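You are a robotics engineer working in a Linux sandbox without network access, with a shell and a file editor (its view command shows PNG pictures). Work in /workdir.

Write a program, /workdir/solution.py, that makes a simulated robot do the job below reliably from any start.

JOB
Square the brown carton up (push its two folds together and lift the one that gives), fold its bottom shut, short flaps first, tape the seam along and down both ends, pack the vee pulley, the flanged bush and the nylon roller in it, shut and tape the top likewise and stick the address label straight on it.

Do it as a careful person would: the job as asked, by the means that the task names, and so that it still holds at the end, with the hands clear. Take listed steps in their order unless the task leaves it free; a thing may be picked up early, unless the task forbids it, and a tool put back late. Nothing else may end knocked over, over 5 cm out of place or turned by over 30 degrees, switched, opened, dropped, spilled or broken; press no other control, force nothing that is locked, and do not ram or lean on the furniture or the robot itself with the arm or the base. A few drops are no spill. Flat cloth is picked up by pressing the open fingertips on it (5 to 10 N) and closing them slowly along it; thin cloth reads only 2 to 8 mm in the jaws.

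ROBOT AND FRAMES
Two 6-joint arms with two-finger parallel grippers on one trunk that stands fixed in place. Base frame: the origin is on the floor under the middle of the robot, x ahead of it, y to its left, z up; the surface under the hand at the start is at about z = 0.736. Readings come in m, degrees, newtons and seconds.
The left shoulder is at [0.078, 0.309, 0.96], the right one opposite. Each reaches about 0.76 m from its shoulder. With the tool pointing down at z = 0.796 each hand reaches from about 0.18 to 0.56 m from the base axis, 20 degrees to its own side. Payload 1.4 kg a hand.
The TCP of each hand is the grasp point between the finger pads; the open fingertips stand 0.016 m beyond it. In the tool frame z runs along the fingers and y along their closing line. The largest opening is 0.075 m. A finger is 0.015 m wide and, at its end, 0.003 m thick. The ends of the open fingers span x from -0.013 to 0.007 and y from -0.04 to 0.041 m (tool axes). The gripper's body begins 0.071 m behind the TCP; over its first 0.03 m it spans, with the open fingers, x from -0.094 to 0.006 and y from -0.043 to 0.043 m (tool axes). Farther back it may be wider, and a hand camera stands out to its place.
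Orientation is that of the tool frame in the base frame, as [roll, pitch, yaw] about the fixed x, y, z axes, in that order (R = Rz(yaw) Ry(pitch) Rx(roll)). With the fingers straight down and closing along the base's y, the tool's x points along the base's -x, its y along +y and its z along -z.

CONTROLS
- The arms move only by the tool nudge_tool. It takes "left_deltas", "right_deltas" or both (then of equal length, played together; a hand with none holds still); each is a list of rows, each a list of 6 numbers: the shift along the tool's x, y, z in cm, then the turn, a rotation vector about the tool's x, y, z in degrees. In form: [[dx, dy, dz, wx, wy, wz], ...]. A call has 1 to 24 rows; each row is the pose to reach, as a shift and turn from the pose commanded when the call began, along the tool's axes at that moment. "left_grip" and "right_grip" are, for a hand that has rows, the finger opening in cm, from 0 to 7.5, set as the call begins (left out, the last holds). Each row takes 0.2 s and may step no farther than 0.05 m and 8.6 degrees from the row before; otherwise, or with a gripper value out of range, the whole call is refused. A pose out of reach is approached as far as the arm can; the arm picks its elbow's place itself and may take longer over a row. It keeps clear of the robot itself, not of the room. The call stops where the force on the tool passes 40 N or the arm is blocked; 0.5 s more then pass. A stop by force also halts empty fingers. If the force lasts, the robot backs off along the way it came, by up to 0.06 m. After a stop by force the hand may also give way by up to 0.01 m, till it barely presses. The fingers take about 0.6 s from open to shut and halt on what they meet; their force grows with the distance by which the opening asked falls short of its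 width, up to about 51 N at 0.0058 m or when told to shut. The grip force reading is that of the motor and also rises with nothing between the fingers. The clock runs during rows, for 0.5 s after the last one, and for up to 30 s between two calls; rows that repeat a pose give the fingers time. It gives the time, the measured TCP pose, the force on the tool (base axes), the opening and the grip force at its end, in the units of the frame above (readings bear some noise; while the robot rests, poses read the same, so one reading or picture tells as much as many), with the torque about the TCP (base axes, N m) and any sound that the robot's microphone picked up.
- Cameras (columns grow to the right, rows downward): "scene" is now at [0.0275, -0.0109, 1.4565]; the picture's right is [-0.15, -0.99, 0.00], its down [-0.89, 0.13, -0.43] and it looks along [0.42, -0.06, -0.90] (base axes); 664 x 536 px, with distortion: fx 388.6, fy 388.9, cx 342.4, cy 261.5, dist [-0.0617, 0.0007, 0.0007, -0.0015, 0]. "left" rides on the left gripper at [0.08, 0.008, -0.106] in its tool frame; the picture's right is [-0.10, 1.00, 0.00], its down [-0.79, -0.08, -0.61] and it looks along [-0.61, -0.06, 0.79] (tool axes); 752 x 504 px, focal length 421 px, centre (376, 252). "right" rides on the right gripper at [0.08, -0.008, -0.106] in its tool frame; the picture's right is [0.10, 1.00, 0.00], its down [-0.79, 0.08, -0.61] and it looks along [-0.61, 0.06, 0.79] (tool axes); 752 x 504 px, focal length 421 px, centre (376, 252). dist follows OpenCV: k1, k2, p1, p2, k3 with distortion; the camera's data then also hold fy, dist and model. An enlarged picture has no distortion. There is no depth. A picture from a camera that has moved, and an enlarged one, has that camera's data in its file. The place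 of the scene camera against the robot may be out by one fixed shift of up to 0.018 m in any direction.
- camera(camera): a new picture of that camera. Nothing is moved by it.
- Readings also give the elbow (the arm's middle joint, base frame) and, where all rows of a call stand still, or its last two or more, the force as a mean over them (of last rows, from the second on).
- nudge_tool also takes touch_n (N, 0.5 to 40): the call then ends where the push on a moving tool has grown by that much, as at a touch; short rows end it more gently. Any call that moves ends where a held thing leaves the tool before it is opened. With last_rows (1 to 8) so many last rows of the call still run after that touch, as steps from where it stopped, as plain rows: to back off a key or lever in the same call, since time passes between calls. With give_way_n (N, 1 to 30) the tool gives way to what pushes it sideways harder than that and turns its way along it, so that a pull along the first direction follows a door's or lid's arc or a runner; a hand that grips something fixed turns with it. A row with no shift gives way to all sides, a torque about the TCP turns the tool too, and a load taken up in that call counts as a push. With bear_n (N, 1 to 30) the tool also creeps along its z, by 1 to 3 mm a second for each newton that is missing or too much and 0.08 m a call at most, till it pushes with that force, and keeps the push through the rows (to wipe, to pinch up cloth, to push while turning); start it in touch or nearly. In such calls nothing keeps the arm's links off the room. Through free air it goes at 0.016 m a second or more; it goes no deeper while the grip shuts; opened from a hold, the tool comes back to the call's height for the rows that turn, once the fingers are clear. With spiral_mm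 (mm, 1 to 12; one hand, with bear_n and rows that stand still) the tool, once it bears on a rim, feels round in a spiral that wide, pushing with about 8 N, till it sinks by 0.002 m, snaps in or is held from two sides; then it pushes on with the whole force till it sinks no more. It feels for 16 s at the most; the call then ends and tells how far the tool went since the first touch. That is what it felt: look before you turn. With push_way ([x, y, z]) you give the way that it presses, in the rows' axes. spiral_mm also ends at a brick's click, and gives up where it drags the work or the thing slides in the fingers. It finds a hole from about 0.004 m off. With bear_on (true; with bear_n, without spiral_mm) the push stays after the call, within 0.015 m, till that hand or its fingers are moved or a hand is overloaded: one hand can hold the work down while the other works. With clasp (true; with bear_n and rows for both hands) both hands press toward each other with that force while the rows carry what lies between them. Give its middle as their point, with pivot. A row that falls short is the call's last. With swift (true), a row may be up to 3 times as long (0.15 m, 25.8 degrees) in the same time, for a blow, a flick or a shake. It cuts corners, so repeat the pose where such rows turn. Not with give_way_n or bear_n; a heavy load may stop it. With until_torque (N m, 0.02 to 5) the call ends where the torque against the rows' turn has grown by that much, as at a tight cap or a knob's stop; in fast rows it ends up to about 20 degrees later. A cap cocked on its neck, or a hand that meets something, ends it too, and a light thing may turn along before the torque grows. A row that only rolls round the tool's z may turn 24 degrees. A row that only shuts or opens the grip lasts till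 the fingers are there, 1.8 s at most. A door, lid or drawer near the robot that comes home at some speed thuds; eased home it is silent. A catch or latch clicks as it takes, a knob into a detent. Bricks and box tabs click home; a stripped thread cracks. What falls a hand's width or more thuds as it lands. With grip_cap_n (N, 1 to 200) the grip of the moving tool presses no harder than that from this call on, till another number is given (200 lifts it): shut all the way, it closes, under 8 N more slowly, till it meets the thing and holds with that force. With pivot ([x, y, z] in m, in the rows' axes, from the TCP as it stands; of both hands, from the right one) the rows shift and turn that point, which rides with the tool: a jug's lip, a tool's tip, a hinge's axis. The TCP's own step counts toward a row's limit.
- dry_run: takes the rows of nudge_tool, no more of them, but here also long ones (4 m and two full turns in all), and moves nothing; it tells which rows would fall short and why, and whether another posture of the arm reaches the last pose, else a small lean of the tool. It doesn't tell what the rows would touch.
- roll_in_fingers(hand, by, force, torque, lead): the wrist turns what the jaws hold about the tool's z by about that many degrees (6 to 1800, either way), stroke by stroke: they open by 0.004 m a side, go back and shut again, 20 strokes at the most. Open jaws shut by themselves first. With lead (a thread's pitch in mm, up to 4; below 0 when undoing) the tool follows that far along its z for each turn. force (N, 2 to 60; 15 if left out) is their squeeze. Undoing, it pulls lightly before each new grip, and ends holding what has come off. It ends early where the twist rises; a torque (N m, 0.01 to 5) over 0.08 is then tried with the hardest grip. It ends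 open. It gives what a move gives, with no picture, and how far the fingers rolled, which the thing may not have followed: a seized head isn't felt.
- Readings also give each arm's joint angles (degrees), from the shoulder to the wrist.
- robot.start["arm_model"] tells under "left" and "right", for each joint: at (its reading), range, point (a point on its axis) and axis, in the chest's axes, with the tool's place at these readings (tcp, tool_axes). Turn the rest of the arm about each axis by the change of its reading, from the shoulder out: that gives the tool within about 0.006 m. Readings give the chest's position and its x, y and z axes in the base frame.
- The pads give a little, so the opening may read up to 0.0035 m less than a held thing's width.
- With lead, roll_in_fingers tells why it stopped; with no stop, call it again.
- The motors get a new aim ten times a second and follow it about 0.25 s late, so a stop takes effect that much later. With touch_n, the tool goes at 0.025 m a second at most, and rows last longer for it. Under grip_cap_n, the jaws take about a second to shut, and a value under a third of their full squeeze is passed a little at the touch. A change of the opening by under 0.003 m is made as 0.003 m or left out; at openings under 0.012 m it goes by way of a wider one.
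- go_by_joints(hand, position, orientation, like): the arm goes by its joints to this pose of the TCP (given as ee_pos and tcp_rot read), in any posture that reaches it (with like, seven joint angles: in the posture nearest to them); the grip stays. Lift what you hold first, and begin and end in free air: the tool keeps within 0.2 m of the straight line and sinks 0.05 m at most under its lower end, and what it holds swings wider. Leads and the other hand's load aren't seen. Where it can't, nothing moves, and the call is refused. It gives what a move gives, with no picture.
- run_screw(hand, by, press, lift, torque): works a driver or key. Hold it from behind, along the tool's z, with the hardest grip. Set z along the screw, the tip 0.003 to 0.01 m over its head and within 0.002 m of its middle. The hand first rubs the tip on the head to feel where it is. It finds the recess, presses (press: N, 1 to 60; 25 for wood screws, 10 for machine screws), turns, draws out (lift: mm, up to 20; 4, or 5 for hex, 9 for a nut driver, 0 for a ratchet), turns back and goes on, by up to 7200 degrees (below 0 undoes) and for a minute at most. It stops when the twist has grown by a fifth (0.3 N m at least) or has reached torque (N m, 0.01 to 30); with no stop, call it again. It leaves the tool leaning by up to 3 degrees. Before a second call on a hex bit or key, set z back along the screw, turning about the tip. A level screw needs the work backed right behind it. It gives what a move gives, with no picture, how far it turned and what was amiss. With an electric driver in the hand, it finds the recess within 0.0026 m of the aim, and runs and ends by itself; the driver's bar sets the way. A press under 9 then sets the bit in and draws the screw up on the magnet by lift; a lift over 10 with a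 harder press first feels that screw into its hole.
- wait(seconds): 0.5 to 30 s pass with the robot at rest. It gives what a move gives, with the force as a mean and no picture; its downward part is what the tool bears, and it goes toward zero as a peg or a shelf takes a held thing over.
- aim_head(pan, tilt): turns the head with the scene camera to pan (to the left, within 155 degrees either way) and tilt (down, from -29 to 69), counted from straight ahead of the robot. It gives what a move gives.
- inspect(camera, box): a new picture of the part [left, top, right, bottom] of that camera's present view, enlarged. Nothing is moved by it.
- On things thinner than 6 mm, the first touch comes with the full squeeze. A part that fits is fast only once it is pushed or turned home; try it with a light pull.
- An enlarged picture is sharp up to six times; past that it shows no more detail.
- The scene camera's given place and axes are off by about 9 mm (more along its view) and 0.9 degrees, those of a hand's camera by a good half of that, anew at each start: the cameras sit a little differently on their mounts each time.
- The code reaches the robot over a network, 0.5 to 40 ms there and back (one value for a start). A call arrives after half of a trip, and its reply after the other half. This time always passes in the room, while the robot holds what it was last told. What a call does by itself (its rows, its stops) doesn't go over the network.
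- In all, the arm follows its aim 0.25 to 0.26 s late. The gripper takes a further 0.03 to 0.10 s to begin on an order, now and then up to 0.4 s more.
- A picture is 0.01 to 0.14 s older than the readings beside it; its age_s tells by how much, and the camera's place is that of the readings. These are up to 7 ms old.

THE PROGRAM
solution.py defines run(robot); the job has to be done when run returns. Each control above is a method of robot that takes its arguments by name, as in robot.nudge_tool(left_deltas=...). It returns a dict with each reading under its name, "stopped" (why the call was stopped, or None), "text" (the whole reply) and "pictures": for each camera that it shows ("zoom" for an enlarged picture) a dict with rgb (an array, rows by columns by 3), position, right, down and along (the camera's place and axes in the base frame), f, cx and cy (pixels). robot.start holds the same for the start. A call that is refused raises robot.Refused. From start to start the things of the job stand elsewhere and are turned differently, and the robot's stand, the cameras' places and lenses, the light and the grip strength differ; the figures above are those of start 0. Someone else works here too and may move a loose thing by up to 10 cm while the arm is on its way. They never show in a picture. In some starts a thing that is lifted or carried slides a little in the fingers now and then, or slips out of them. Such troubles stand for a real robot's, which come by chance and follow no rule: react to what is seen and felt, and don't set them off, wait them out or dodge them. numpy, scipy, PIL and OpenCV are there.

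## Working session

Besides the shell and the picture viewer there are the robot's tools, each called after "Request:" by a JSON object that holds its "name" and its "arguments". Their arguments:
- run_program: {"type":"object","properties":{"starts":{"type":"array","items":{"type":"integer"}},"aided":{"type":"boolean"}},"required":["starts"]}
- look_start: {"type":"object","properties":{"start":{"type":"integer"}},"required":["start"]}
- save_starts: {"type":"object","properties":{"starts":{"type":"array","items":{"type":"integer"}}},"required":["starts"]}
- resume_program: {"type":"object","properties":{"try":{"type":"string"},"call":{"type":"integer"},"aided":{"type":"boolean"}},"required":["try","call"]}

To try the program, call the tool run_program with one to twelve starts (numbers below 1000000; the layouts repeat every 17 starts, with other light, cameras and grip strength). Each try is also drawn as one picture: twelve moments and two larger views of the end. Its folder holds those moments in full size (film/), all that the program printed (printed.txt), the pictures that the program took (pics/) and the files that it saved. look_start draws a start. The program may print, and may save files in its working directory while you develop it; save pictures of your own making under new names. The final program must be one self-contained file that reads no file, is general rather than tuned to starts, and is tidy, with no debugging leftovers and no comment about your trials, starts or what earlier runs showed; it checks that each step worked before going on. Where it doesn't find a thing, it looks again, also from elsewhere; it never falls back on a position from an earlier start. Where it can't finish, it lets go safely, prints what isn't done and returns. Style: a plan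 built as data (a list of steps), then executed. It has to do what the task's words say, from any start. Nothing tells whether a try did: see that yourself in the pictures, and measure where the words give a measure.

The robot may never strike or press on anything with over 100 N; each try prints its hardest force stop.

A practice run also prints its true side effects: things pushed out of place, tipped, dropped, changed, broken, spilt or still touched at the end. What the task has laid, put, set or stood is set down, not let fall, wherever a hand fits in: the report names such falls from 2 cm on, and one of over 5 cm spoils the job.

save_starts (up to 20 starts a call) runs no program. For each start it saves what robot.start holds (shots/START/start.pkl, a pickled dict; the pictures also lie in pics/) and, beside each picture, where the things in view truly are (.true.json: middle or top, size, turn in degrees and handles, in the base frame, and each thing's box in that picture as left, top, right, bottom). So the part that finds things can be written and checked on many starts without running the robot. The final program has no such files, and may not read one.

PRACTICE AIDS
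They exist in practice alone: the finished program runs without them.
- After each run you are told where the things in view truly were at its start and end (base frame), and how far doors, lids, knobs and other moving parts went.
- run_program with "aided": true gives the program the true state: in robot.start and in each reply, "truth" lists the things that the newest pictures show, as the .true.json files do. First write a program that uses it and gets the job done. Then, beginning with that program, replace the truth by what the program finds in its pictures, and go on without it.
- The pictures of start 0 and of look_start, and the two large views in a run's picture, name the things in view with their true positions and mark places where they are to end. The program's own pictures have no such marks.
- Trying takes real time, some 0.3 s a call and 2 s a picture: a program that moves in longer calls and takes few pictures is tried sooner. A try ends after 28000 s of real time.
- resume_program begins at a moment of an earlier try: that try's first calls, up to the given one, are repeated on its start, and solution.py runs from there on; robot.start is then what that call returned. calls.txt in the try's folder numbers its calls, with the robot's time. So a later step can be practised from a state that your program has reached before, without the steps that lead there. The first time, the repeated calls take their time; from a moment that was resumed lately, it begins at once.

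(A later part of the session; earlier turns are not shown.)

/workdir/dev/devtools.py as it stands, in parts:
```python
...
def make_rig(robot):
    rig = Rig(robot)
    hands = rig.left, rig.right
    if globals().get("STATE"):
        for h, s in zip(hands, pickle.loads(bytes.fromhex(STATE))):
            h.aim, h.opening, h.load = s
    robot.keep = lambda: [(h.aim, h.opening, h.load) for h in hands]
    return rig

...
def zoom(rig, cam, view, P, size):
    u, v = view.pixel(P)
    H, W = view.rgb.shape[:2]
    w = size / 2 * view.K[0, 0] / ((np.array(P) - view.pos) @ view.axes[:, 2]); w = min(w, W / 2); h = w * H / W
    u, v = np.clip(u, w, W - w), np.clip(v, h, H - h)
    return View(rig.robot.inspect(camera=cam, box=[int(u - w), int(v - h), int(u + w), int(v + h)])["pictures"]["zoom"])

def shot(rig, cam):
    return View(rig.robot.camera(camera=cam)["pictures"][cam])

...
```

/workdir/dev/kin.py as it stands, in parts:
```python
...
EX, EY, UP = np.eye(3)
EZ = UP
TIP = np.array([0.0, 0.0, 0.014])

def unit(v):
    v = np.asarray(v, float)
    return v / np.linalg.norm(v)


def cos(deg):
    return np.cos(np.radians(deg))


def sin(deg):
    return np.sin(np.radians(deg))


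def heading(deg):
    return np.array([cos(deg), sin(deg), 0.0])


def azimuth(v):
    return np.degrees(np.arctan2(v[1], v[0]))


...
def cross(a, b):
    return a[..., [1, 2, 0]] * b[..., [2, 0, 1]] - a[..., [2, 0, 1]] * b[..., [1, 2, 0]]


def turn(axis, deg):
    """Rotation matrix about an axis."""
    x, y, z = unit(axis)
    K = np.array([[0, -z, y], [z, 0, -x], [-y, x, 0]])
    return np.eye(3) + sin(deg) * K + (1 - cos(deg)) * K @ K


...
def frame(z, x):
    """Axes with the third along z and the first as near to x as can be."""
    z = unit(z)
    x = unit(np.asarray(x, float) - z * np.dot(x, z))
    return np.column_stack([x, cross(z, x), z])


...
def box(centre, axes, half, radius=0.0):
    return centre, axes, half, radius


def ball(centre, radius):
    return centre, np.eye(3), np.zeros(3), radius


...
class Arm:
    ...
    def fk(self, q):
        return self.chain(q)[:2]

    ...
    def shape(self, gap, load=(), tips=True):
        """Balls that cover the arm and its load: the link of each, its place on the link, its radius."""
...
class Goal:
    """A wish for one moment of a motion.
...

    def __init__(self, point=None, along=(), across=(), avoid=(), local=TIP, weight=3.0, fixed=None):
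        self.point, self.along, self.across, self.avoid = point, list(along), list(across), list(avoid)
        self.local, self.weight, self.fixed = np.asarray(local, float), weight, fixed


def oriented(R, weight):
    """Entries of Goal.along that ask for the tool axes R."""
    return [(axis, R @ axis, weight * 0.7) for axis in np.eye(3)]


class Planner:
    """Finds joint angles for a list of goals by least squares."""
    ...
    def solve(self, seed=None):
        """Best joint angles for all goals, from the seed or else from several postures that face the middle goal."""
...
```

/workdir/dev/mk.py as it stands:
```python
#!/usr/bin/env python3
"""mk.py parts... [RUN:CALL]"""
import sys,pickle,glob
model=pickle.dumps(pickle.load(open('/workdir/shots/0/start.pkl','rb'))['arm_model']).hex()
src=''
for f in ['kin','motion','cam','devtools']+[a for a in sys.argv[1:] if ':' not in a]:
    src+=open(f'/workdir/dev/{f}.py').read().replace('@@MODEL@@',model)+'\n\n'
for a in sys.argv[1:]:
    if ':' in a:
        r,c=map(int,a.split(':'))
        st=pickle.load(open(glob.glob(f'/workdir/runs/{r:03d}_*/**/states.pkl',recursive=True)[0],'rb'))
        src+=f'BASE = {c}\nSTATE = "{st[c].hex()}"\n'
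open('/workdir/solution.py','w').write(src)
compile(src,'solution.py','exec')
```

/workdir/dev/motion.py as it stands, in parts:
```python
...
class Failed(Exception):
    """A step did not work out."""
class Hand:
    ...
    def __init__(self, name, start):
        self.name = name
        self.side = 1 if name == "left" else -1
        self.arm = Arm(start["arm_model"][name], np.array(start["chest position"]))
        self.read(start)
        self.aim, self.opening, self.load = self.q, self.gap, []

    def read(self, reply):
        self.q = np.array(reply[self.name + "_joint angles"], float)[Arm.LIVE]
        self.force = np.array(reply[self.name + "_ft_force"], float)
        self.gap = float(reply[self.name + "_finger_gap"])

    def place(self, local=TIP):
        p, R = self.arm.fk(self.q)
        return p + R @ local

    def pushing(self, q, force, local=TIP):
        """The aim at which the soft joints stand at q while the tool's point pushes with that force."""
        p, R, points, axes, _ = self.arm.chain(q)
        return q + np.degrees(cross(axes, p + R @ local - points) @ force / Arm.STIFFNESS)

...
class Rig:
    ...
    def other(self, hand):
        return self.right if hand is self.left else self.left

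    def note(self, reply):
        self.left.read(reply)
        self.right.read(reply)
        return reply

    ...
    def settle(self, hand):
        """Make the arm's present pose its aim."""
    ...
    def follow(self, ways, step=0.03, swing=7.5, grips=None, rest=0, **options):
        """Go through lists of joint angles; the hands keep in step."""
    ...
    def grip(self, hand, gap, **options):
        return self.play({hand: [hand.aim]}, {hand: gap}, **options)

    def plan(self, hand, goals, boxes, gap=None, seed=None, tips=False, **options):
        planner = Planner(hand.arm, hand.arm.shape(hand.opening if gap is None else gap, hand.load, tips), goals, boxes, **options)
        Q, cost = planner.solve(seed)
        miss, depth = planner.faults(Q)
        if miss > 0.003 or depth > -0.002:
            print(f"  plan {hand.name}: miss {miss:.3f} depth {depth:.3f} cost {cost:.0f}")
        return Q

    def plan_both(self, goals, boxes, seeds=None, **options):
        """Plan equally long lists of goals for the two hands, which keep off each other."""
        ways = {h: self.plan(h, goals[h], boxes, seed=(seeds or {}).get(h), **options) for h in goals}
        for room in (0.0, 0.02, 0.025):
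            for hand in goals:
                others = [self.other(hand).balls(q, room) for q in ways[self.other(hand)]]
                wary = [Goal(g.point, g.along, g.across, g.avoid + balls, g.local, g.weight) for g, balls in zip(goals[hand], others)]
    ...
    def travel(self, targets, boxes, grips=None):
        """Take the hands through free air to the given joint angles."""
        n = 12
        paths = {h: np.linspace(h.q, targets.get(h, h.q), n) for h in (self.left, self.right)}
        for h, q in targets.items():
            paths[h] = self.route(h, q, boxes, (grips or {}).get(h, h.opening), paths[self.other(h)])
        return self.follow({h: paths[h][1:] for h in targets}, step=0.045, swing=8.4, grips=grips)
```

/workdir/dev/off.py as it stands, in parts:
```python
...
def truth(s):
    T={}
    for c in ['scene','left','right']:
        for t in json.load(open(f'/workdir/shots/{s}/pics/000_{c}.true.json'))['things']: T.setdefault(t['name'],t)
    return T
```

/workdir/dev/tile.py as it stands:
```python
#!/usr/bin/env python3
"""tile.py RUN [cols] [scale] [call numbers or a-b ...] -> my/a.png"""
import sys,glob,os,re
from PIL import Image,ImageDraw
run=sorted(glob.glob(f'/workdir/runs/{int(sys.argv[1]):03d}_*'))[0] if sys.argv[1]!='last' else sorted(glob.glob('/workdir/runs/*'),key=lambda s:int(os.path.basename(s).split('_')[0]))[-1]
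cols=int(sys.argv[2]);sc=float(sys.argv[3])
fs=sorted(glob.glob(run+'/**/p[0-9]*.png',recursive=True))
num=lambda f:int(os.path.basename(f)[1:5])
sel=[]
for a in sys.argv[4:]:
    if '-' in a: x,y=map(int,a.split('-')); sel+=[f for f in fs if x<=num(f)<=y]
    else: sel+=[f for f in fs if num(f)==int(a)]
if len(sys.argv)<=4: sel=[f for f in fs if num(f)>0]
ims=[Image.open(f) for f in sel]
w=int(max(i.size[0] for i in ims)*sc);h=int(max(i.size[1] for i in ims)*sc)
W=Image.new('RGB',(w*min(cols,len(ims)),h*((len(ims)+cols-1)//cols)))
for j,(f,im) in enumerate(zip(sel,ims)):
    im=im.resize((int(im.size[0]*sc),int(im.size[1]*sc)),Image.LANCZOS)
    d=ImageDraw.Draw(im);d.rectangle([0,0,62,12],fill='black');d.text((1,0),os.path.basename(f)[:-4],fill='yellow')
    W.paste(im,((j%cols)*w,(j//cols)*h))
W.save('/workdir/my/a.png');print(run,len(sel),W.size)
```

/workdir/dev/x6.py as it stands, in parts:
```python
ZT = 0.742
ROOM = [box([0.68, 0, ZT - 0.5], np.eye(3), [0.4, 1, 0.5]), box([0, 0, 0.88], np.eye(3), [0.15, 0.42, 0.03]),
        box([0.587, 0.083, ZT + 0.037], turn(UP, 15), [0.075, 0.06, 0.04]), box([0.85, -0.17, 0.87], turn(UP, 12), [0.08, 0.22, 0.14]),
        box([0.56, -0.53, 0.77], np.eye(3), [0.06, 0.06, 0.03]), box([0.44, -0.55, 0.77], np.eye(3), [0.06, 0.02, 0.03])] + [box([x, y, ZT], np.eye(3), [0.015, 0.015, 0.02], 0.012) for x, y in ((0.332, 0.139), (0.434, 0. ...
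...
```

View /workdir/my/a.png

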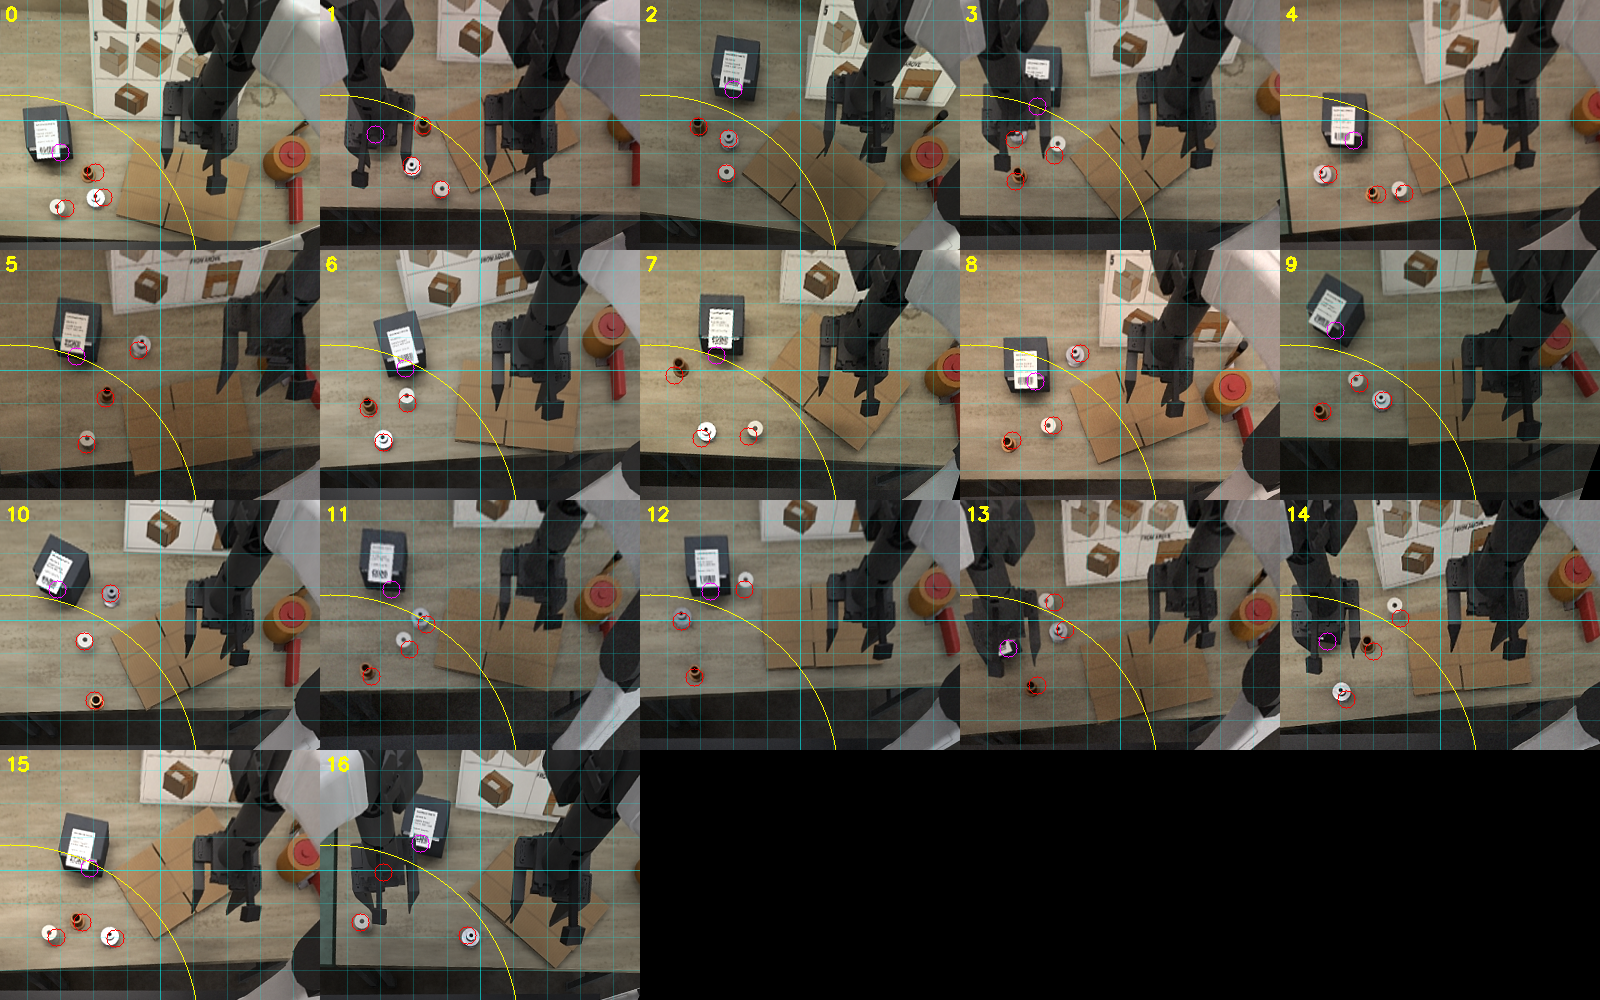

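```bash
cd /workdir
python3 - <<'E'
import re
s=open('/workdir/dev/kin.py').read()
s=s.replace("local=TIP, weight=3.0, fixed=None):","local=TIP, weight=3.0, fixed=None, force=(0, 0, 0)):")
s=s.replace("self.local, self.weight, self.fixed = np.asarray(local, float), weight, fixed","self.local, self.weight, self.fixed, self.force = np.asarray(local, float), weight, fixed, np.asarray(force, float)")
s=s.replace("TIP = np.array([0.0, 0.0, 0.014])","TCP, TIP = np.zeros(3), np.array([0.0, 0.0, 0.014])")
open('/workdir/dev/kin.py','w').write(s)
s=open('/workdir/dev/motion.py').read()
s=s.replace("""cost {cost:.0f}")
        return Q
""","""cost {cost:.0f}")
        return np.array([hand.pushing(q, goal.force, goal.local) for q, goal in zip(Q, goals)])

    def shifted(self, hand, *shifts):
        \"\"\"Joint angles that take the hand from where it is by these shifts, keeping its attitude as far as it can.\"\"\"
        p, R = hand.arm.fk(hand.q)
        goals = [Goal(p + shift, oriented(R, 0.5), local=TCP, weight=1.0) for shift in shifts]
        return Planner(hand.arm, hand.arm.shape(0), goals, [ball(-UP, 0)]).solve(hand.q)[0]
""")
open('/workdir/dev/motion.py','w').write(s)
E
cat > dev/model.py <<'E'
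# ---------------------------------------------------------------- the carton

FRONT, RIGHT, BACK, LEFT = range(4)


class Carton:
    """The carton's place and state.

    Its axes run along the seam (u), across it (w) and toward the end that is
    being worked on (n). `skew` is the angle between the front and the left
    wall. `flaps` holds the angles of the four flaps at that end and of the
    four at the other: 0 is open, 90 shut.
    """

    LONG, SHORT, TALL, FLAP, BOARD = 0.21, 0.15, 0.096, 0.075, 0.0035

    def __init__(self, centre, axes, skew=90.0, flaps=np.zeros(8)):
        self.centre, self.axes, self.skew, self.flaps = np.array(centre, float), axes, skew, np.array(flaps, float)
        self.u, self.w, self.n = axes.T
        self.rim = self.centre + self.TALL / 2 * self.n

    def but(self, **changes):
        return Carton(**{"centre": self.centre, "axes": self.axes, "skew": self.skew, "flaps": self.flaps, **changes})

    def wall(self, side):
        """A wall's middle, its inward normal and half its length."""
        across = self.u * cos(self.skew) + self.w * sin(self.skew)
        sign = 1 if side in (FRONT, LEFT) else -1
        if side in (FRONT, BACK):
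            return self.centre - sign * self.SHORT / 2 * across, sign * self.w, self.LONG / 2
        return self.centre - sign * self.LONG / 2 * self.u, sign * cross(across, self.n), self.SHORT / 2

    def flap(self, index, angle=None):
        """The middle of a flap's crease and the flap's axes: to its free edge, to its inside, along the crease."""
        middle, inward, _ = self.wall(index % 4)
        out = self.n if index < 4 else -self.n
        angle = self.flaps[index] if angle is None else angle
        hinge = middle + out * (self.TALL / 2 - 0.004 * (index % 2))
        return hinge, frame(cross(out, inward), out * cos(angle) + inward * sin(angle))

    def panels(self, skip=()):
        """Walls and flaps as boxes."""
        out = []
        for side in range(4):
            middle, inward, half = self.wall(side)
            out.append(box(middle, frame(cross(self.n, inward), self.n), [self.TALL / 2, self.BOARD / 2, half]))
        for index in range(8):
            if index not in skip:
                hinge, axes = self.flap(index)
                out.append(box(hinge + self.FLAP / 2 * axes[:, 0], axes, [self.FLAP / 2, self.BOARD / 2, self.wall(index % 4)[2]]))
        return out
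E
cat > dev/aid.py <<'E'
def true_carton(rig, end):
    """Carton from the truth; n points to that end ('bottom' or 'top'), u to the right."""
    T = {n[13:]: t for n, t in rig.robot.fresh.items() if n.startswith("brown carton")}
    old = {n[13:]: t for n, t in rig.robot.truth.items() if n.startswith("brown carton")}
    c = T.get("", old[""]); u = heading(c["yaw"])
    th = [t["now"] if "back" not in n else 180 - t["now"] for n, t in list(T.items()) + list(old.items()) if "wall" in n][0]
    name, f = [(n, t) for n, t in list(T.items()) + list(old.items()) if n.startswith("front")][0]
    n = unit(np.array(f["pivot"]) - c["centre"]) * (1 if "bottom" in name else -1)
    u = unit(f["axis"]) * np.sign(np.dot(f["axis"], u))
    axes = frame(n, u); u, w, n = axes.T
    centre = np.array(c["centre"]) + 0.075 * (u * cos(th) + w * sin(th))
    sides = ["front", "right", "back", "left"]; ends = ["bottom", "top"]
    if end == "top":
        axes = axes * [1, -1, -1]; th = 180 - th; sides = ["back", "right", "front", "left"]; ends = ends[::-1]
    if axes[:, 0] @ [0.5, -1, 0] < 0:
        axes = axes * [-1, -1, 1]; sides = sides[2:] + sides[:2]
    return Carton(centre, axes, th, [old.get(f"{s} {e} flap", {"now": 0})["now"] for e in ends for s in sides])

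class Job:
    def __init__(self, robot, end="bottom"):
        self.robot, self.rig, self.end = robot, make_rig(robot), end
        self.room, self.table = ROOM, ZT
        self.place, self.seam = np.array([0.43, -0.11, ZT]), -48
        self.sv = None
    def see_carton(self):
        self.carton = true_carton(self.rig, self.end); return self.carton
    def st(self, tag, pic=True, size=0.5):
        c = self.see_carton(); L, R = self.rig.left, self.rig.right
        lag = lambda h: (1000 * c.axes.T @ (h.arm.fk(h.aim)[0] - h.arm.fk(h.q)[0])).round().astype(int)
        print(self.robot.n, tag, c.centre.round(3), f"az={azimuth(c.u):.0f} tilt={np.degrees(np.arccos(c.n[2])):.0f} th={c.skew:.0f}", c.flaps.round().astype(int), f"gaps {L.gap*1000:.0f} {R.gap*1000:.0f} lag", lag(L), lag(R))
        if pic:
            self.sv = self.sv or shot(self.rig, "scene")
            zoom(self.rig, "scene", self.sv, c.centre + 0.03 * UP, size)
E
cat > dev/flaps.py <<'E'
# ---------------------------------------------------------------- flaps

OPEN = 0.075


def pinch_goal(carton, side, along, lean, angle=None, back=0.0, camera=1, force=(0, 0, 0)):
    """The fingers round a flap's free edge, leaning along its crease by that many degrees."""
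    hinge, axes = carton.flap(side, angle)
    tool = axes @ frame([-cos(lean), 0, sin(lean)], [0, 0, -camera])
    return Goal(hinge + axes @ [0.06, 0, along] - back * tool[:, 2], oriented(tool, 1.0), local=TCP, force=force)


def short_pinch(carton, hand, **options):
    if hand.side > 0:
        return pinch_goal(carton, LEFT, 0.03, -5, camera=-1, **options)
    return pinch_goal(carton, RIGHT, 0.015, -22, camera=-1, **options)


def pinch_shorts(job, hands):
    """Take hold of the short flaps, each with the hand on its side."""
    rig, carton = job.rig, job.see_carton()
    ways = {h: rig.plan(h, [short_pinch(carton, h, back=back) for back in (0.05, 0.0)], job.room, gap=OPEN) for h in hands}
    rig.travel({h: way[0] for h, way in ways.items()}, job.room + carton.panels(), grips={h: OPEN for h in hands})
    rig.follow({h: way[1:] for h, way in ways.items()}, step=0.015)
    rig.follow({h: way[1:] for h, way in ways.items()}, grips={h: 0 for h in hands}, grip_cap_n=200)


def set_square(job):
    """Bend the standing carton past square so that it stays square, and put it at the work place."""
    rig = job.rig
    hands = rig.left, rig.right
    pinch_shorts(job, hands)
    job.st("pinched", False)
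    carton = job.see_carton()
    centre = job.place + (carton.TALL / 2 + carton.FLAP) * UP

    def carry(*stages):
        cartons = [carton.but(centre=at, axes=turn(UP, seam), skew=skew, flaps=np.zeros(8)) for at, seam, skew in stages]
        rig.follow({h: rig.plan(h, [short_pinch(c, h) for c in cartons], job.room, seed=h.q) for h in hands}, step=0.015, swing=5)

    carry((carton.centre + 0.015 * UP, azimuth(carton.u), carton.skew + 10), (centre + 0.015 * UP, job.seam - 15, 100), (centre + 0.015 * UP, job.seam - 35, 140))
    job.st("over")
    rig.note(job.robot.wait(seconds=20))
    carry((centre + 0.015 * UP, job.seam - 15, 110), (centre - 0.004 * UP, job.seam, 90))
    job.st("square", False)


def tuck_short(job, hand):
    """Push a short flap in with the back of one finger and clamp it to its wall, bent well past shut."""
    rig, anchor = job.rig, job.rig.other(hand)
    side, along, lean = (LEFT, 0.04, -5) if hand.side > 0 else (RIGHT, 0.02, -22)
    if hand.opening < OPEN:
        rig.grip(hand, OPEN)
        rig.follow({hand: rig.shifted(hand, 0.05 * UP)}, step=0.02)
    job.st("let go", False)
    carton = job.see_carton()
    hinge, upright = carton.flap(side, 0)
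    tool = upright @ frame([-cos(lean), 0, sin(lean)], EZ)
    finger = np.array([-0.003, 0.04 * np.sign(tool[:, 1] @ upright[:, 1]), 0.015])

    def at(angle, radius, push, off=0.002):
        axes = carton.flap(side, angle)[1]
        return Goal(hinge + axes @ [radius, -off, along], oriented(tool, 0.6), local=finger, force=push * (axes[:, 1] - 0.25 * UP))

    start = carton.flaps[side]
    angles = np.linspace(start, 90, 6)
    goals = [at(start, 0.105, 0, 0.025), at(start, 0.058, 0, 0.022), at(start, 0.058, 0)] + [at(a, 0.058, 5.5) for a in angles[1:]] + [at(112, 0.053, 4), at(135, 0.045, 3)]
    way = rig.plan(hand, goals, job.room, gap=OPEN)
    print(way[[0, -1]].round())
    rig.travel({hand: way[0]}, job.room + carton.panels(), grips={hand: OPEN})
    held = anchor.aim
    brace = [anchor.pushing(held, -0.7 * goal.force * [1, 1, 0] - UP) for goal in goals]
    rig.follow({hand: way[1:6], anchor: brace[1:6]}, step=0.012); job.st("half")
    rig.follow({hand: way[6:], anchor: brace[6:-1] + [held]}, step=0.012); job.st("in", False)
    clamp = Goal(hinge + upright @ [-0.034, 0.009, along], oriented(tool, 0.6), force=-2 * UP)
    rig.follow({hand: rig.plan(hand, [clamp], job.room, seed=hand.q)}, step=0.004, grips={hand: 0}, grip_cap_n=20, rest=4)
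    job.st("clamped")


def fold_shorts(job):
    rig = job.rig
    tuck_short(job, rig.right)
    tuck_short(job, rig.left)
    rig.note(job.robot.wait(seconds=15))
E
cat > dev/e23.py <<'E'
def main(robot):
    job = Job(robot); rig = job.rig; L, R = rig.left, rig.right
    rig.settle(L); job.st("start", False)
    rig.follow({R: rig.shifted(R, 0.04 * UP)})
    set_square(job); fold_shorts(job)
E
python3 dev/mk.py model x6 aid flaps e23 19:40
```

```text
(no output)
```

Request:
{"name": "resume_program", "arguments": {"try": "019_start6", "call": 40, "aided": true}}

```text
start 6: the program ran to its end; ended at 190 s after 28 calls; force stops 0; side effects: pk carton right is still touched; pk carton left is still touched; pk carton left bottom is still touched; pk carton right bottom is still touched; picture: runs/028_start6/film.png
truly, at the start (base frame, m): brown carton middle [0.444, -0.187, 0.744], turned -96.0 degrees; vee pulley middle [0.332, 0.139, 0.756], turned -128.0 degrees; brown carton inside top [0.403, -0.182, 0.82], turned -96.0 degrees; flanged bush middle [0.434, 0.184, 0.757], turned 146.0 degrees; nylon roller middle [0.451, 0.069, 0.758], turned -34.0 degrees; address label middle [0.555, 0.074, 0.817], turned -75.0 degrees; top nut middle [0.378, 0.557, 0.749], turned 94.0 degrees; brown carton left bottom flap middle [0.366, -0.148, 0.75], turned to 0.0 degrees (shut 90.0, open 0.0); brown carton front bottom flap middle [0.359, -0.178, 0.744], turned to 0.0 degrees (shut 90.0, open 0.0); die spring middle [0.485, 0.524, 0.767], turned -86.0 degrees; brown carton left wall middle [0.448, -0.157, 0.75], turned to 2.0 degrees (shut 90.0, open 0.0); brown carton back bottom flap middle [0.343, -0.327, 0.753], turned to 0.0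 degrees (shut 90.0, open 0.0); brown carton back wall middle [0.429, -0.336, 0.753], turned to 178.0 degrees (shut 90.0, open 0.0); strip guide middle [0.343, 0.71, 0.747], turned -80.0 degrees; backing plate middle [0.468, 0.643, 0.752], turned -89.0 degrees; brown carton left top flap middle [0.53, -0.165, 0.75], turned to 0.0 degrees (shut 90.0, open 0.0)
truly, at the end (base frame, m): brown carton middle [0.386, -0.155, 0.866], turned -46.0 degrees; vee pulley middle [0.332, 0.139, 0.756], turned -128.0 degrees; brown carton inside top [0.441, -0.101, 0.908], turned -46.0 degrees; flanged bush middle [0.434, 0.184, 0.757], turned 146.0 degrees; nylon roller middle [0.452, 0.07, 0.758], turned -34.0 degrees; address label middle [0.555, 0.075, 0.817], turned -75.0 degrees; brown carton right bottom flap middle [0.513, -0.174, 0.872], turned to 172.0 degrees (shut 90.0, open 0.0); brown carton left bottom flap middle [0.37, -0.028, 0.872], turned to 172.0 degrees (shut 90.0, open 0.0); brown carton right wall middle [0.516, -0.177, 0.866], turned to 89.6 degrees (shut 90.0, open 0.0); brown carton left wall middle [0.367, -0.025, 0.866], turned to 89.6 degrees (shut 90.0, open 0.0); brown carton right top flap middle [0.516, -0.177, 0.783], turned to 1.1 degrees (shut 90.0, open 0.0); brown carton left top flap middle [0.366, -0.024, 0.783], turned to -0.7 degrees (shut 90.0, open 0.0); brown carton back wall middle [0.497, -0.047, 0.866], turned to 90.4 degrees (shut 90.0, open 0.0); brown carton back bottom flap middle [0.498, -0.046, 0.952], turned to -3.9 degrees (shut 90.0, open 0.0); brown carton front bottom flap middle [0.387, -0.154, 0.952], turned to 0.3 degrees (shut 90.0, open 0.0); brown carton front top flap middle [0.387, -0.154, 0.78], turned to 0.9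 degrees (shut 90.0, open 0.0)
truly, parts that move: brown carton left bottom flap turns from 90 (shut) to 0 (open) degrees: 0 at the start, -8.8 to 172 on the way, 172 at the end; brown carton front bottom flap turns from 90 (shut) to 0 (open) degrees: 0 at the start, 0 to 0.3 on the way, 0.3 at the end; brown carton left wall turns from 90 (shut) to 0 (open) degrees: 2 at the start, 2 to 135 on the way, 89.6 at the end; brown carton back bottom flap turns from 90 (shut) to 0 (open) degrees: 0 at the start, -3.9 to 0 on the way, -3.9 at the end; brown carton back wall turns from 90 (shut) to 0 (open) degrees: 178 at the start, 45 to 178 on the way, 90.4 at the end; brown carton left top flap turns from 90 (shut) to 0 (open) degrees: 0 at the start, -0.7 to 0 on the way, -0.7 at the end; brown carton right bottom flap turns from 90 (shut) to 0 (open) degrees: -0 at the start, -0 to 172 on the way, 172 at the end; brown carton right wall turns from 90 (shut) to 0 (open) degrees: 62.1 at the start, 60.5 to 135 on the way, 89.6 at the end
41 start [ 0.432 -0.15   0.866] az=-41 tilt=0 th=62 [ 0  0 -4  0  1  0  0 -1] gaps 0 40 lag [-1  0 -1] [-1 -1 10]
46 pinched [ 0.436 -0.158  0.866] az=-39 tilt=0 th=60 [ 0  1 -4 -9  1  1  0 -1] gaps 3 3 lag [ 3 -3 -4] [-5  1 -2]
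47 over [ 0.423 -0.112  0.874] az=-80 tilt=3 th=135 [ 0  1 -4 -9  1  1  0 -1] gaps 3 3 lag [ 7 10  5] [-4 -3  3]
51 square [ 0.44  -0.112  0.866] az=-52 tilt=0 th=94 [ 0  1 -4 -6  3  1 -2 -1] gaps 3 3 lag [  1 -13 -10] [-7  1 -7]
53 let go [ 0.445 -0.108  0.867] az=-48 tilt=0 th=91 [ 0  1 -4 -6  1  1 -2 -1] gaps 3 75 lag [  0 -13 -10] [ 1  1 -2]
[[  4.  42.  35.  81.  76. -36.]
 [  9.  33.  83.  45.  81. -32.]]
55 half [ 0.446 -0.108  0.866] az=-47 tilt=0 th=90 [ 0 66 -4 -6  2  1 -2 -1] gaps 3 75 lag [ 15 -13  -9] [-27 -11 -11]
57 in [ 0.446 -0.109  0.866] az=-47 tilt=0 th=90 [  0 136  -4  -6   2   1  -2  -1] gaps 3 75 lag [  0 -12 -10] [ 11   1 -12]
58 clamped [ 0.448 -0.11   0.867] az=-46 tilt=0 th=90 [  0 147  -4  -7   1   1  -1  -1] gaps 3 33 lag [ -2 -11 -10] [ 0 -1 -2]
61 let go [ 0.44  -0.103  0.866] az=-46 tilt=0 th=89 [  0 172  -4  -1   1   1  -1  -1] gaps 75 9 lag [-1 -1  9] [-1  0 -1]
[[ 45.  18.  73.  81.  86. -92.]
 [ 45.  42.  69.  75.  85. -92.]]
63 half [ 0.44  -0.102  0.866] az=-46 tilt=0 th=88 [  0 172  -4  58   1   1  -1  -1] gaps 75 9 lag [  8  -3 -15] [-14  -5  -7]
65 in [ 0.437 -0.099  0.866] az=-46 tilt=0 th=89 [  0 172  -4 140   1   1  -1  -1] gaps 75 9 lag [-21  -1  -3] [ 3 -1 -2]
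66 clamped [ 0.439 -0.101  0.866] az=-45 tilt=0 th=89 [  0 172  -4 167   1   1  -1  -1] gaps 12 9 lag [  6  -3 -11] [ 1 -1 -2]
```

```bash
cd /workdir && python3 dev/tile.py last 5 0.5
```

```text
/workdir/runs/028_start6 6 (1660, 536)
```

View /workdir/my/a.png

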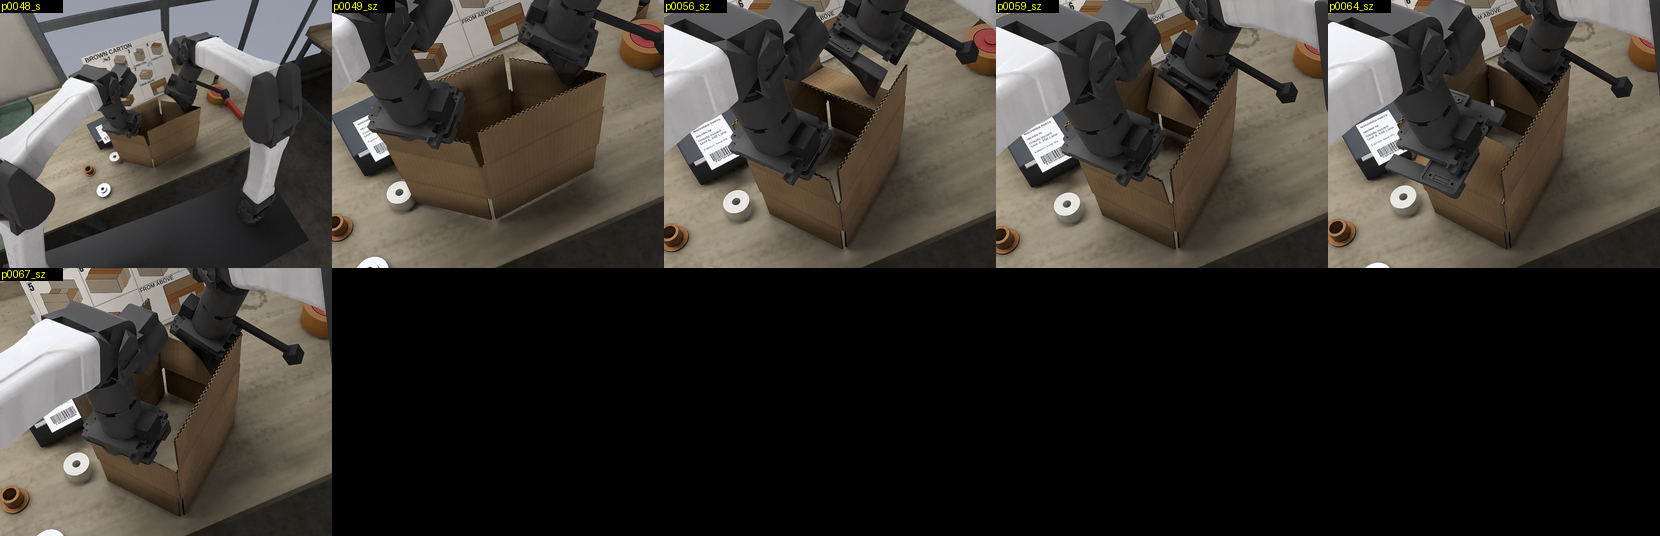

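```bash
cd /workdir
python3 - <<'E'
s=open('/workdir/dev/motion.py').read()
s=s.replace("self.aim, self.opening, self.load = self.q, self.gap, []","self.aim, self.opening, self.load, self.burden = self.q, self.gap, [], (0 * UP, TCP)")
s=s.replace("np.array([hand.pushing(q, goal.force, goal.local) for q, goal in zip(Q, goals)])","np.array([hand.pushing(q, goal.force, goal.local) + hand.pushing(q, *hand.burden) - q for q, goal in zip(Q, goals)])")
s=s.replace("return Planner(hand.arm, hand.arm.shape(0), goals, [ball(-UP, 0)]).solve(hand.q)[0]","return [hand.pushing(q, *hand.burden) for q in Planner(hand.arm, hand.arm.shape(0), goals, [ball(-UP, 0)]).solve(hand.q)[0]]")
open('/workdir/dev/motion.py','w').write(s)
s=open('/workdir/dev/devtools.py').read()
s=s.replace("h.aim, h.opening, h.load = s","h.aim, h.opening, h.load = s[:3]\n            if len(s) > 3: h.burden = s[3]").replace("(h.aim, h.opening, h.load) for","(h.aim, h.opening, h.load, h.burden) for")
open('/workdir/dev/devtools.py','w').write(s)
E
cat >> dev/flaps.py <<'E'


def fold_longs(job):
    """Fold both long flaps shut and leave the left hand holding them down."""
    rig, left, right = job.rig, job.rig.left, job.rig.right
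    carton = job.see_carton()
    rig.follow({h: rig.shifted(h, 0.02 * UP + h.side * 0.01 * carton.u, 0.06 * UP + h.side * 0.01 * carton.u, 0.12 * UP - h.side * 0.03 * carton.u) for h in (left, right)},
               step=0.012, grips={left: 0.05, right: 0.05})
    job.st("shorts free")
    carton = job.see_carton()
    way = rig.plan(left, [pinch_goal(carton, BACK, -0.05, 50, back=back) for back in (0.06, 0.0)], job.room, gap=OPEN)

    def push(side, along, tool, finger, angle, radius, force, off=0.002):
        hinge, axes = carton.flap(side, angle)
        return Goal(hinge + axes @ [radius, -off, along], oriented(tool, 0.6), local=finger, force=force * (axes[:, 1] - 0.25 * UP))

    def fold(side, along, tool, finger):
        start = carton.flaps[side]
        stages = [(start, 0.1, 0, 0.025), (start, 0.056, 0, 0.022), (start, 0.056, 0)] + [(a, 0.056, 5.5) for a in np.linspace(start, 90, 6)[1:]]
        return [push(side, along, tool, finger, *stage) for stage in stages]

    goals = fold(FRONT, -0.05, carton.axes @ frame([0, sin(45), -cos(45)], -EY), TIP)
    front = rig.plan(right, goals, job.room, gap=0)
    rig.travel({left: way[0], right: front[1]}, job.room + carton.panels(), grips={left: OPEN, right: 0})
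    rig.follow({left: way[1:]}, step=0.015)
    rig.grip(left, 0, grip_cap_n=200)
    held = left.aim
    rig.follow({right: front[2:], left: [left.pushing(held, -0.7 * goal.force * [1, 1, 0] - UP) for goal in goals[2:]]}, step=0.012)
    job.st("front")
    rig.grip(left, OPEN)
    carton = job.see_carton()
    tool = carton.axes @ frame([sin(50), 0, -cos(50)], -EX)
    goals = fold(BACK, -0.045, tool, [0.005, 0.0375, 0.015])[2:]
    back = rig.plan(left, goals, job.room, seed=left.q)
    held = right.aim
    rig.follow({left: back, right: [right.pushing(held, -0.7 * goal.force * [1, 1, 0]) for goal in goals]}, step=0.012)
    job.st("back")
    rig.note(job.robot.wait(seconds=10))
    rig.follow({right: rig.shifted(right, 0.06 * UP)}, step=0.015)
    job.st("held")
E
cat > dev/e24.py <<'E'
def main(robot):
    job = Job(robot); rig = job.rig; L, R = rig.left, rig.right
    fold_longs(job)
E
python3 dev/mk.py model x6 aid flaps e24 28:68
```

```text
(no output)
```

Request:
{"name": "resume_program", "arguments": {"try": "028_start6", "call": 68, "aided": true}}

```text
start 6: the program ran to its end; ended at 224 s after 14 calls; force stops 0; side effects: pk carton back bottom is still touched; picture: runs/029_start6/film.png
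truly, at the start (base frame, m): brown carton middle [0.444, -0.187, 0.744], turned -96.0 degrees; vee pulley middle [0.332, 0.139, 0.756], turned -128.0 degrees; brown carton inside top [0.403, -0.182, 0.82], turned -96.0 degrees; flanged bush middle [0.434, 0.184, 0.757], turned 146.0 degrees; nylon roller middle [0.451, 0.069, 0.758], turned -34.0 degrees; address label middle [0.555, 0.074, 0.817], turned -75.0 degrees; top nut middle [0.378, 0.557, 0.749], turned 94.0 degrees; brown carton left bottom flap middle [0.366, -0.148, 0.75], turned to 0.0 degrees (shut 90.0, open 0.0); brown carton front bottom flap middle [0.359, -0.178, 0.744], turned to 0.0 degrees (shut 90.0, open 0.0); die spring middle [0.485, 0.524, 0.767], turned -86.0 degrees; brown carton left wall middle [0.448, -0.157, 0.75], turned to 2.0 degrees (shut 90.0, open 0.0); brown carton back bottom flap middle [0.343, -0.327, 0.753], turned to 0.0 degrees (shut 90.0, open 0.0); brown carton back wall middle [0.429, -0.336, 0.753], turned to 178.0 degrees (shut 90.0, open 0.0); strip guide middle [0.343, 0.71, 0.747], turned -80.0 degrees; backing plate middle [0.468, 0.643, 0.752], turned -89.0 degrees; brown carton left top flap middle [0.53, -0.165, 0.75], turned to 0.0 degrees (shut 90.0, open 0.0)
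truly, at the end (base frame, m): brown carton middle [0.429, -0.155, 0.866], turned -28.0 degrees; vee pulley middle [0.332, 0.139, 0.756], turned -128.0 degrees; flanged bush middle [0.434, 0.184, 0.757], turned 146.0 degrees; nylon roller middle [0.452, 0.07, 0.758], turned -34.0 degrees; address label middle [0.555, 0.075, 0.817], turned -75.0 degrees; brown carton front bottom flap middle [0.43, -0.152, 0.952], turned to 5.1 degrees (shut 90.0, open 0.0); brown carton back bottom flap middle [0.503, -0.031, 0.951], turned to 13.3 degrees (shut 90.0, open 0.0); brown carton left bottom flap middle [0.406, -0.058, 0.9], turned to 104.9 degrees (shut 90.0, open 0.0); brown carton back wall middle [0.508, -0.023, 0.866], turned to 92.7 degrees (shut 90.0, open 0.0); brown carton left wall middle [0.374, -0.039, 0.866], turned to 87.3 degrees (shut 90.0, open 0.0); brown carton right bottom flap middle [0.531, -0.121, 0.9], turned to 105.1 degrees (shut 90.0, open 0.0); brown carton right wall middle [0.562, -0.14, 0.866], turned to 87.3 degrees (shut 90.0, open 0.0); brown carton front top flap middle [0.431, -0.152, 0.779], turned to 5.9 degrees (shut 90.0, open 0.0); brown carton left top flap middle [0.374, -0.038, 0.783], turned to -0.7 degrees (shut 90.0, open 0.0); brown carton back top flap middle [0.509, -0.02, 0.779], turned to -5.9 degrees (shut 90.0, open 0.0); brown carton right top flap middle [0.562, -0.14, 0.783], turned to 1.1 degrees (shut 90.0, open 0.0)
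truly, parts that move: brown carton left bottom flap turns from 90 (shut) to 0 (open) degrees: 0 at the start, -8.8 to 172 on the way, 104.9 at the end; brown carton front bottom flap turns from 90 (shut) to 0 (open) degrees: 0 at the start, 0 to 15.6 on the way, 5.1 at the end; brown carton left wall turns from 90 (shut) to 0 (open) degrees: 2 at the start, 2 to 135 on the way, 87.3 at the end; brown carton back bottom flap turns from 90 (shut) to 0 (open) degrees: 0 at the start, -4.7 to 14.2 on the way, 13.3 at the end; brown carton back wall turns from 90 (shut) to 0 (open) degrees: 178 at the start, 45 to 178 on the way, 92.7 at the end; brown carton left top flap turns from 90 (shut) to 0 (open) degrees: 0 at the start, -0.7 to 0 on the way, -0.7 at the end; brown carton right bottom flap turns from 90 (shut) to 0 (open) degrees: -0 at the start, -0 to 172 on the way, 105.1 at the end; brown carton right wall turns from 90 (shut) to 0 (open) degrees: 62.1 at the start, 60.5 to 135 on the way, 87.3 at the end
69 shorts free [ 0.443 -0.109  0.866] az=-44 tilt=0 th=90 [  0 105  -4 105   1   1   0  -1] gaps 51 50 lag [-5 -1  6] [ 1 -1 -2]
75 front [ 0.468 -0.088  0.866] az=-38 tilt=1 th=87 [  8 105   0 105 -10   1   5  -1] gaps 3 0 lag [ -3 -30  -5] [ -8  -3 -35]
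78 back [ 0.469 -0.087  0.866] az=-28 tilt=0 th=87 [ 16 105  14 105   3   1   5  -1] gaps 75 0 lag [-35 -34 -60] [-12  -7 -17]
81 held [ 0.467 -0.091  0.866] az=-28 tilt=0 th=87 [  5 105  13 105   6   1  -6  -1] gaps 75 0 lag [-35 -31 -60] [-1  3  8]
```

```bash
cd /workdir && python3 dev/tile.py last 5 0.5
```

```text
/workdir/runs/029_start6 5 (1660, 268)
```

View /workdir/my/a.png

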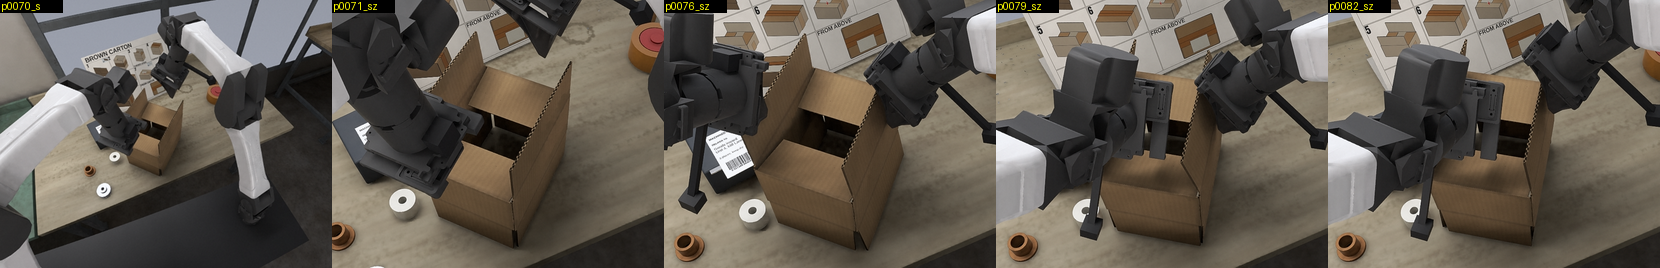

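```bash
cd /workdir
python3 - <<'E'
s=open('/workdir/dev/flaps.py').read()
s=s[:s.index("def fold_longs")]
s+='''def touch_goal(carton, side, along, tool, finger, angle=None, radius=0.058, off=0.002, force=(0, 0, 0)):
    """A point of the fingers on the outside of a flap."""
    hinge, axes = carton.flap(side, angle)
    return Goal(hinge + axes @ [radius, -off, along], oriented(tool, 0.6), local=finger, force=force)


def push_flap(job, hand, carton, side, along, tool, finger):
    """Push a flap round to shut while the other hand holds against it. `tool` gives the tool's axes for an angle of the flap."""
    rig, anchor = job.rig, job.rig.other(hand)
    held, home = anchor.aim, anchor.place()
    force, angle, now = 4.0, carton.flaps[side], carton
    for _ in range(20):
        ahead = min(angle + 18, 90)
        push = force * carton.flap(side, (angle + ahead) / 2)[1][:, 1]
        goal = touch_goal(now, side, along, tool(ahead), finger, ahead, force=push)
        rig.follow({hand: rig.plan(hand, [goal], job.room, seed=hand.q), anchor: [anchor.pushing(held, -push * [1, 1, 0])]}, step=0.012)
        now = carton.but(centre=carton.centre + (anchor.place() - home) * [1, 1, 0])
        hinge, upright = now.flap(side, 0)
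        reached = azimuth(upright.T @ (hand.place(finger) - hinge)) + 2
        job.st(f"F={force} a={reached:.0f} r={np.linalg.norm((upright.T @ (hand.place(finger) - hinge))[:2]):.3f}", False)
        if reached > 80:
            rig.follow({hand: rig.plan(hand, [touch_goal(now, side, along, tool(90), finger, 90, force=-8 * UP)], job.room, seed=hand.q), anchor: [held]})
            return now
        force = np.clip(force + (ahead - 4 - reached) / 8, 2, 16)
        angle = max(reached, angle)
    raise Failed("a flap does not fold")


def fold_longs(job):
    """Fold both long flaps shut and leave the left hand holding them down."""
    rig, left, right = job.rig, job.rig.left, job.rig.right
    carton = job.see_carton()
    way = rig.plan(left, [pinch_goal(carton, BACK, -0.06, 50, back=back) for back in (0.06, 0.0)], job.room, gap=OPEN)
    tool = carton.axes @ frame([0, sin(20), -cos(20)], -EY)
    ready = rig.plan(right, [touch_goal(carton, FRONT, -0.05, tool, TIP, off=0.03)], job.room, gap=0)[0]
    rig.travel({left: way[0], right: ready}, job.room + carton.panels(), grips={left: OPEN, right: 0})
    rig.follow({left: way[1:]}, step=0.015)
    rig.grip(left, 0, grip_cap_n=200)
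    push_flap(job, right, job.see_carton(), FRONT, -0.05, lambda angle: tool, TIP)
    job.st("front")
    carton = job.see_carton()
    rig.follow({left: rig.plan(left, [pinch_goal(carton, BACK, -0.06, 50, angle, force=-3 * UP) for angle in (15, 30, 45)], job.room, seed=left.q)}, step=0.012, swing=5)
    job.st("rolled")
    carton = job.see_carton()
    tool = carton.axes @ frame([sin(50), 0, -cos(50)], -EX)
    finger = np.array([0.005, OPEN / 2, 0.015])
    rolled = lambda angle: turn(carton.u, min(45, 90 - angle)) @ tool
    rig.follow({left: rig.plan(left, [touch_goal(carton, BACK, -0.05, rolled(45), finger, 40)], job.room, seed=left.q)}, step=0.02, grips={left: OPEN})
    job.st("opened", False)
    push_flap(job, left, job.see_carton(), BACK, -0.05, rolled, finger)
    job.st("back")
    rig.note(job.robot.wait(seconds=10))
    rig.follow({right: rig.shifted(right, 0.06 * UP)}, step=0.015)
    job.st("held")
'''
open('/workdir/dev/flaps.py','w').write(s)
E
python3 dev/mk.py model x6 aid flaps e24 29:69
```

```text
(no output)
```

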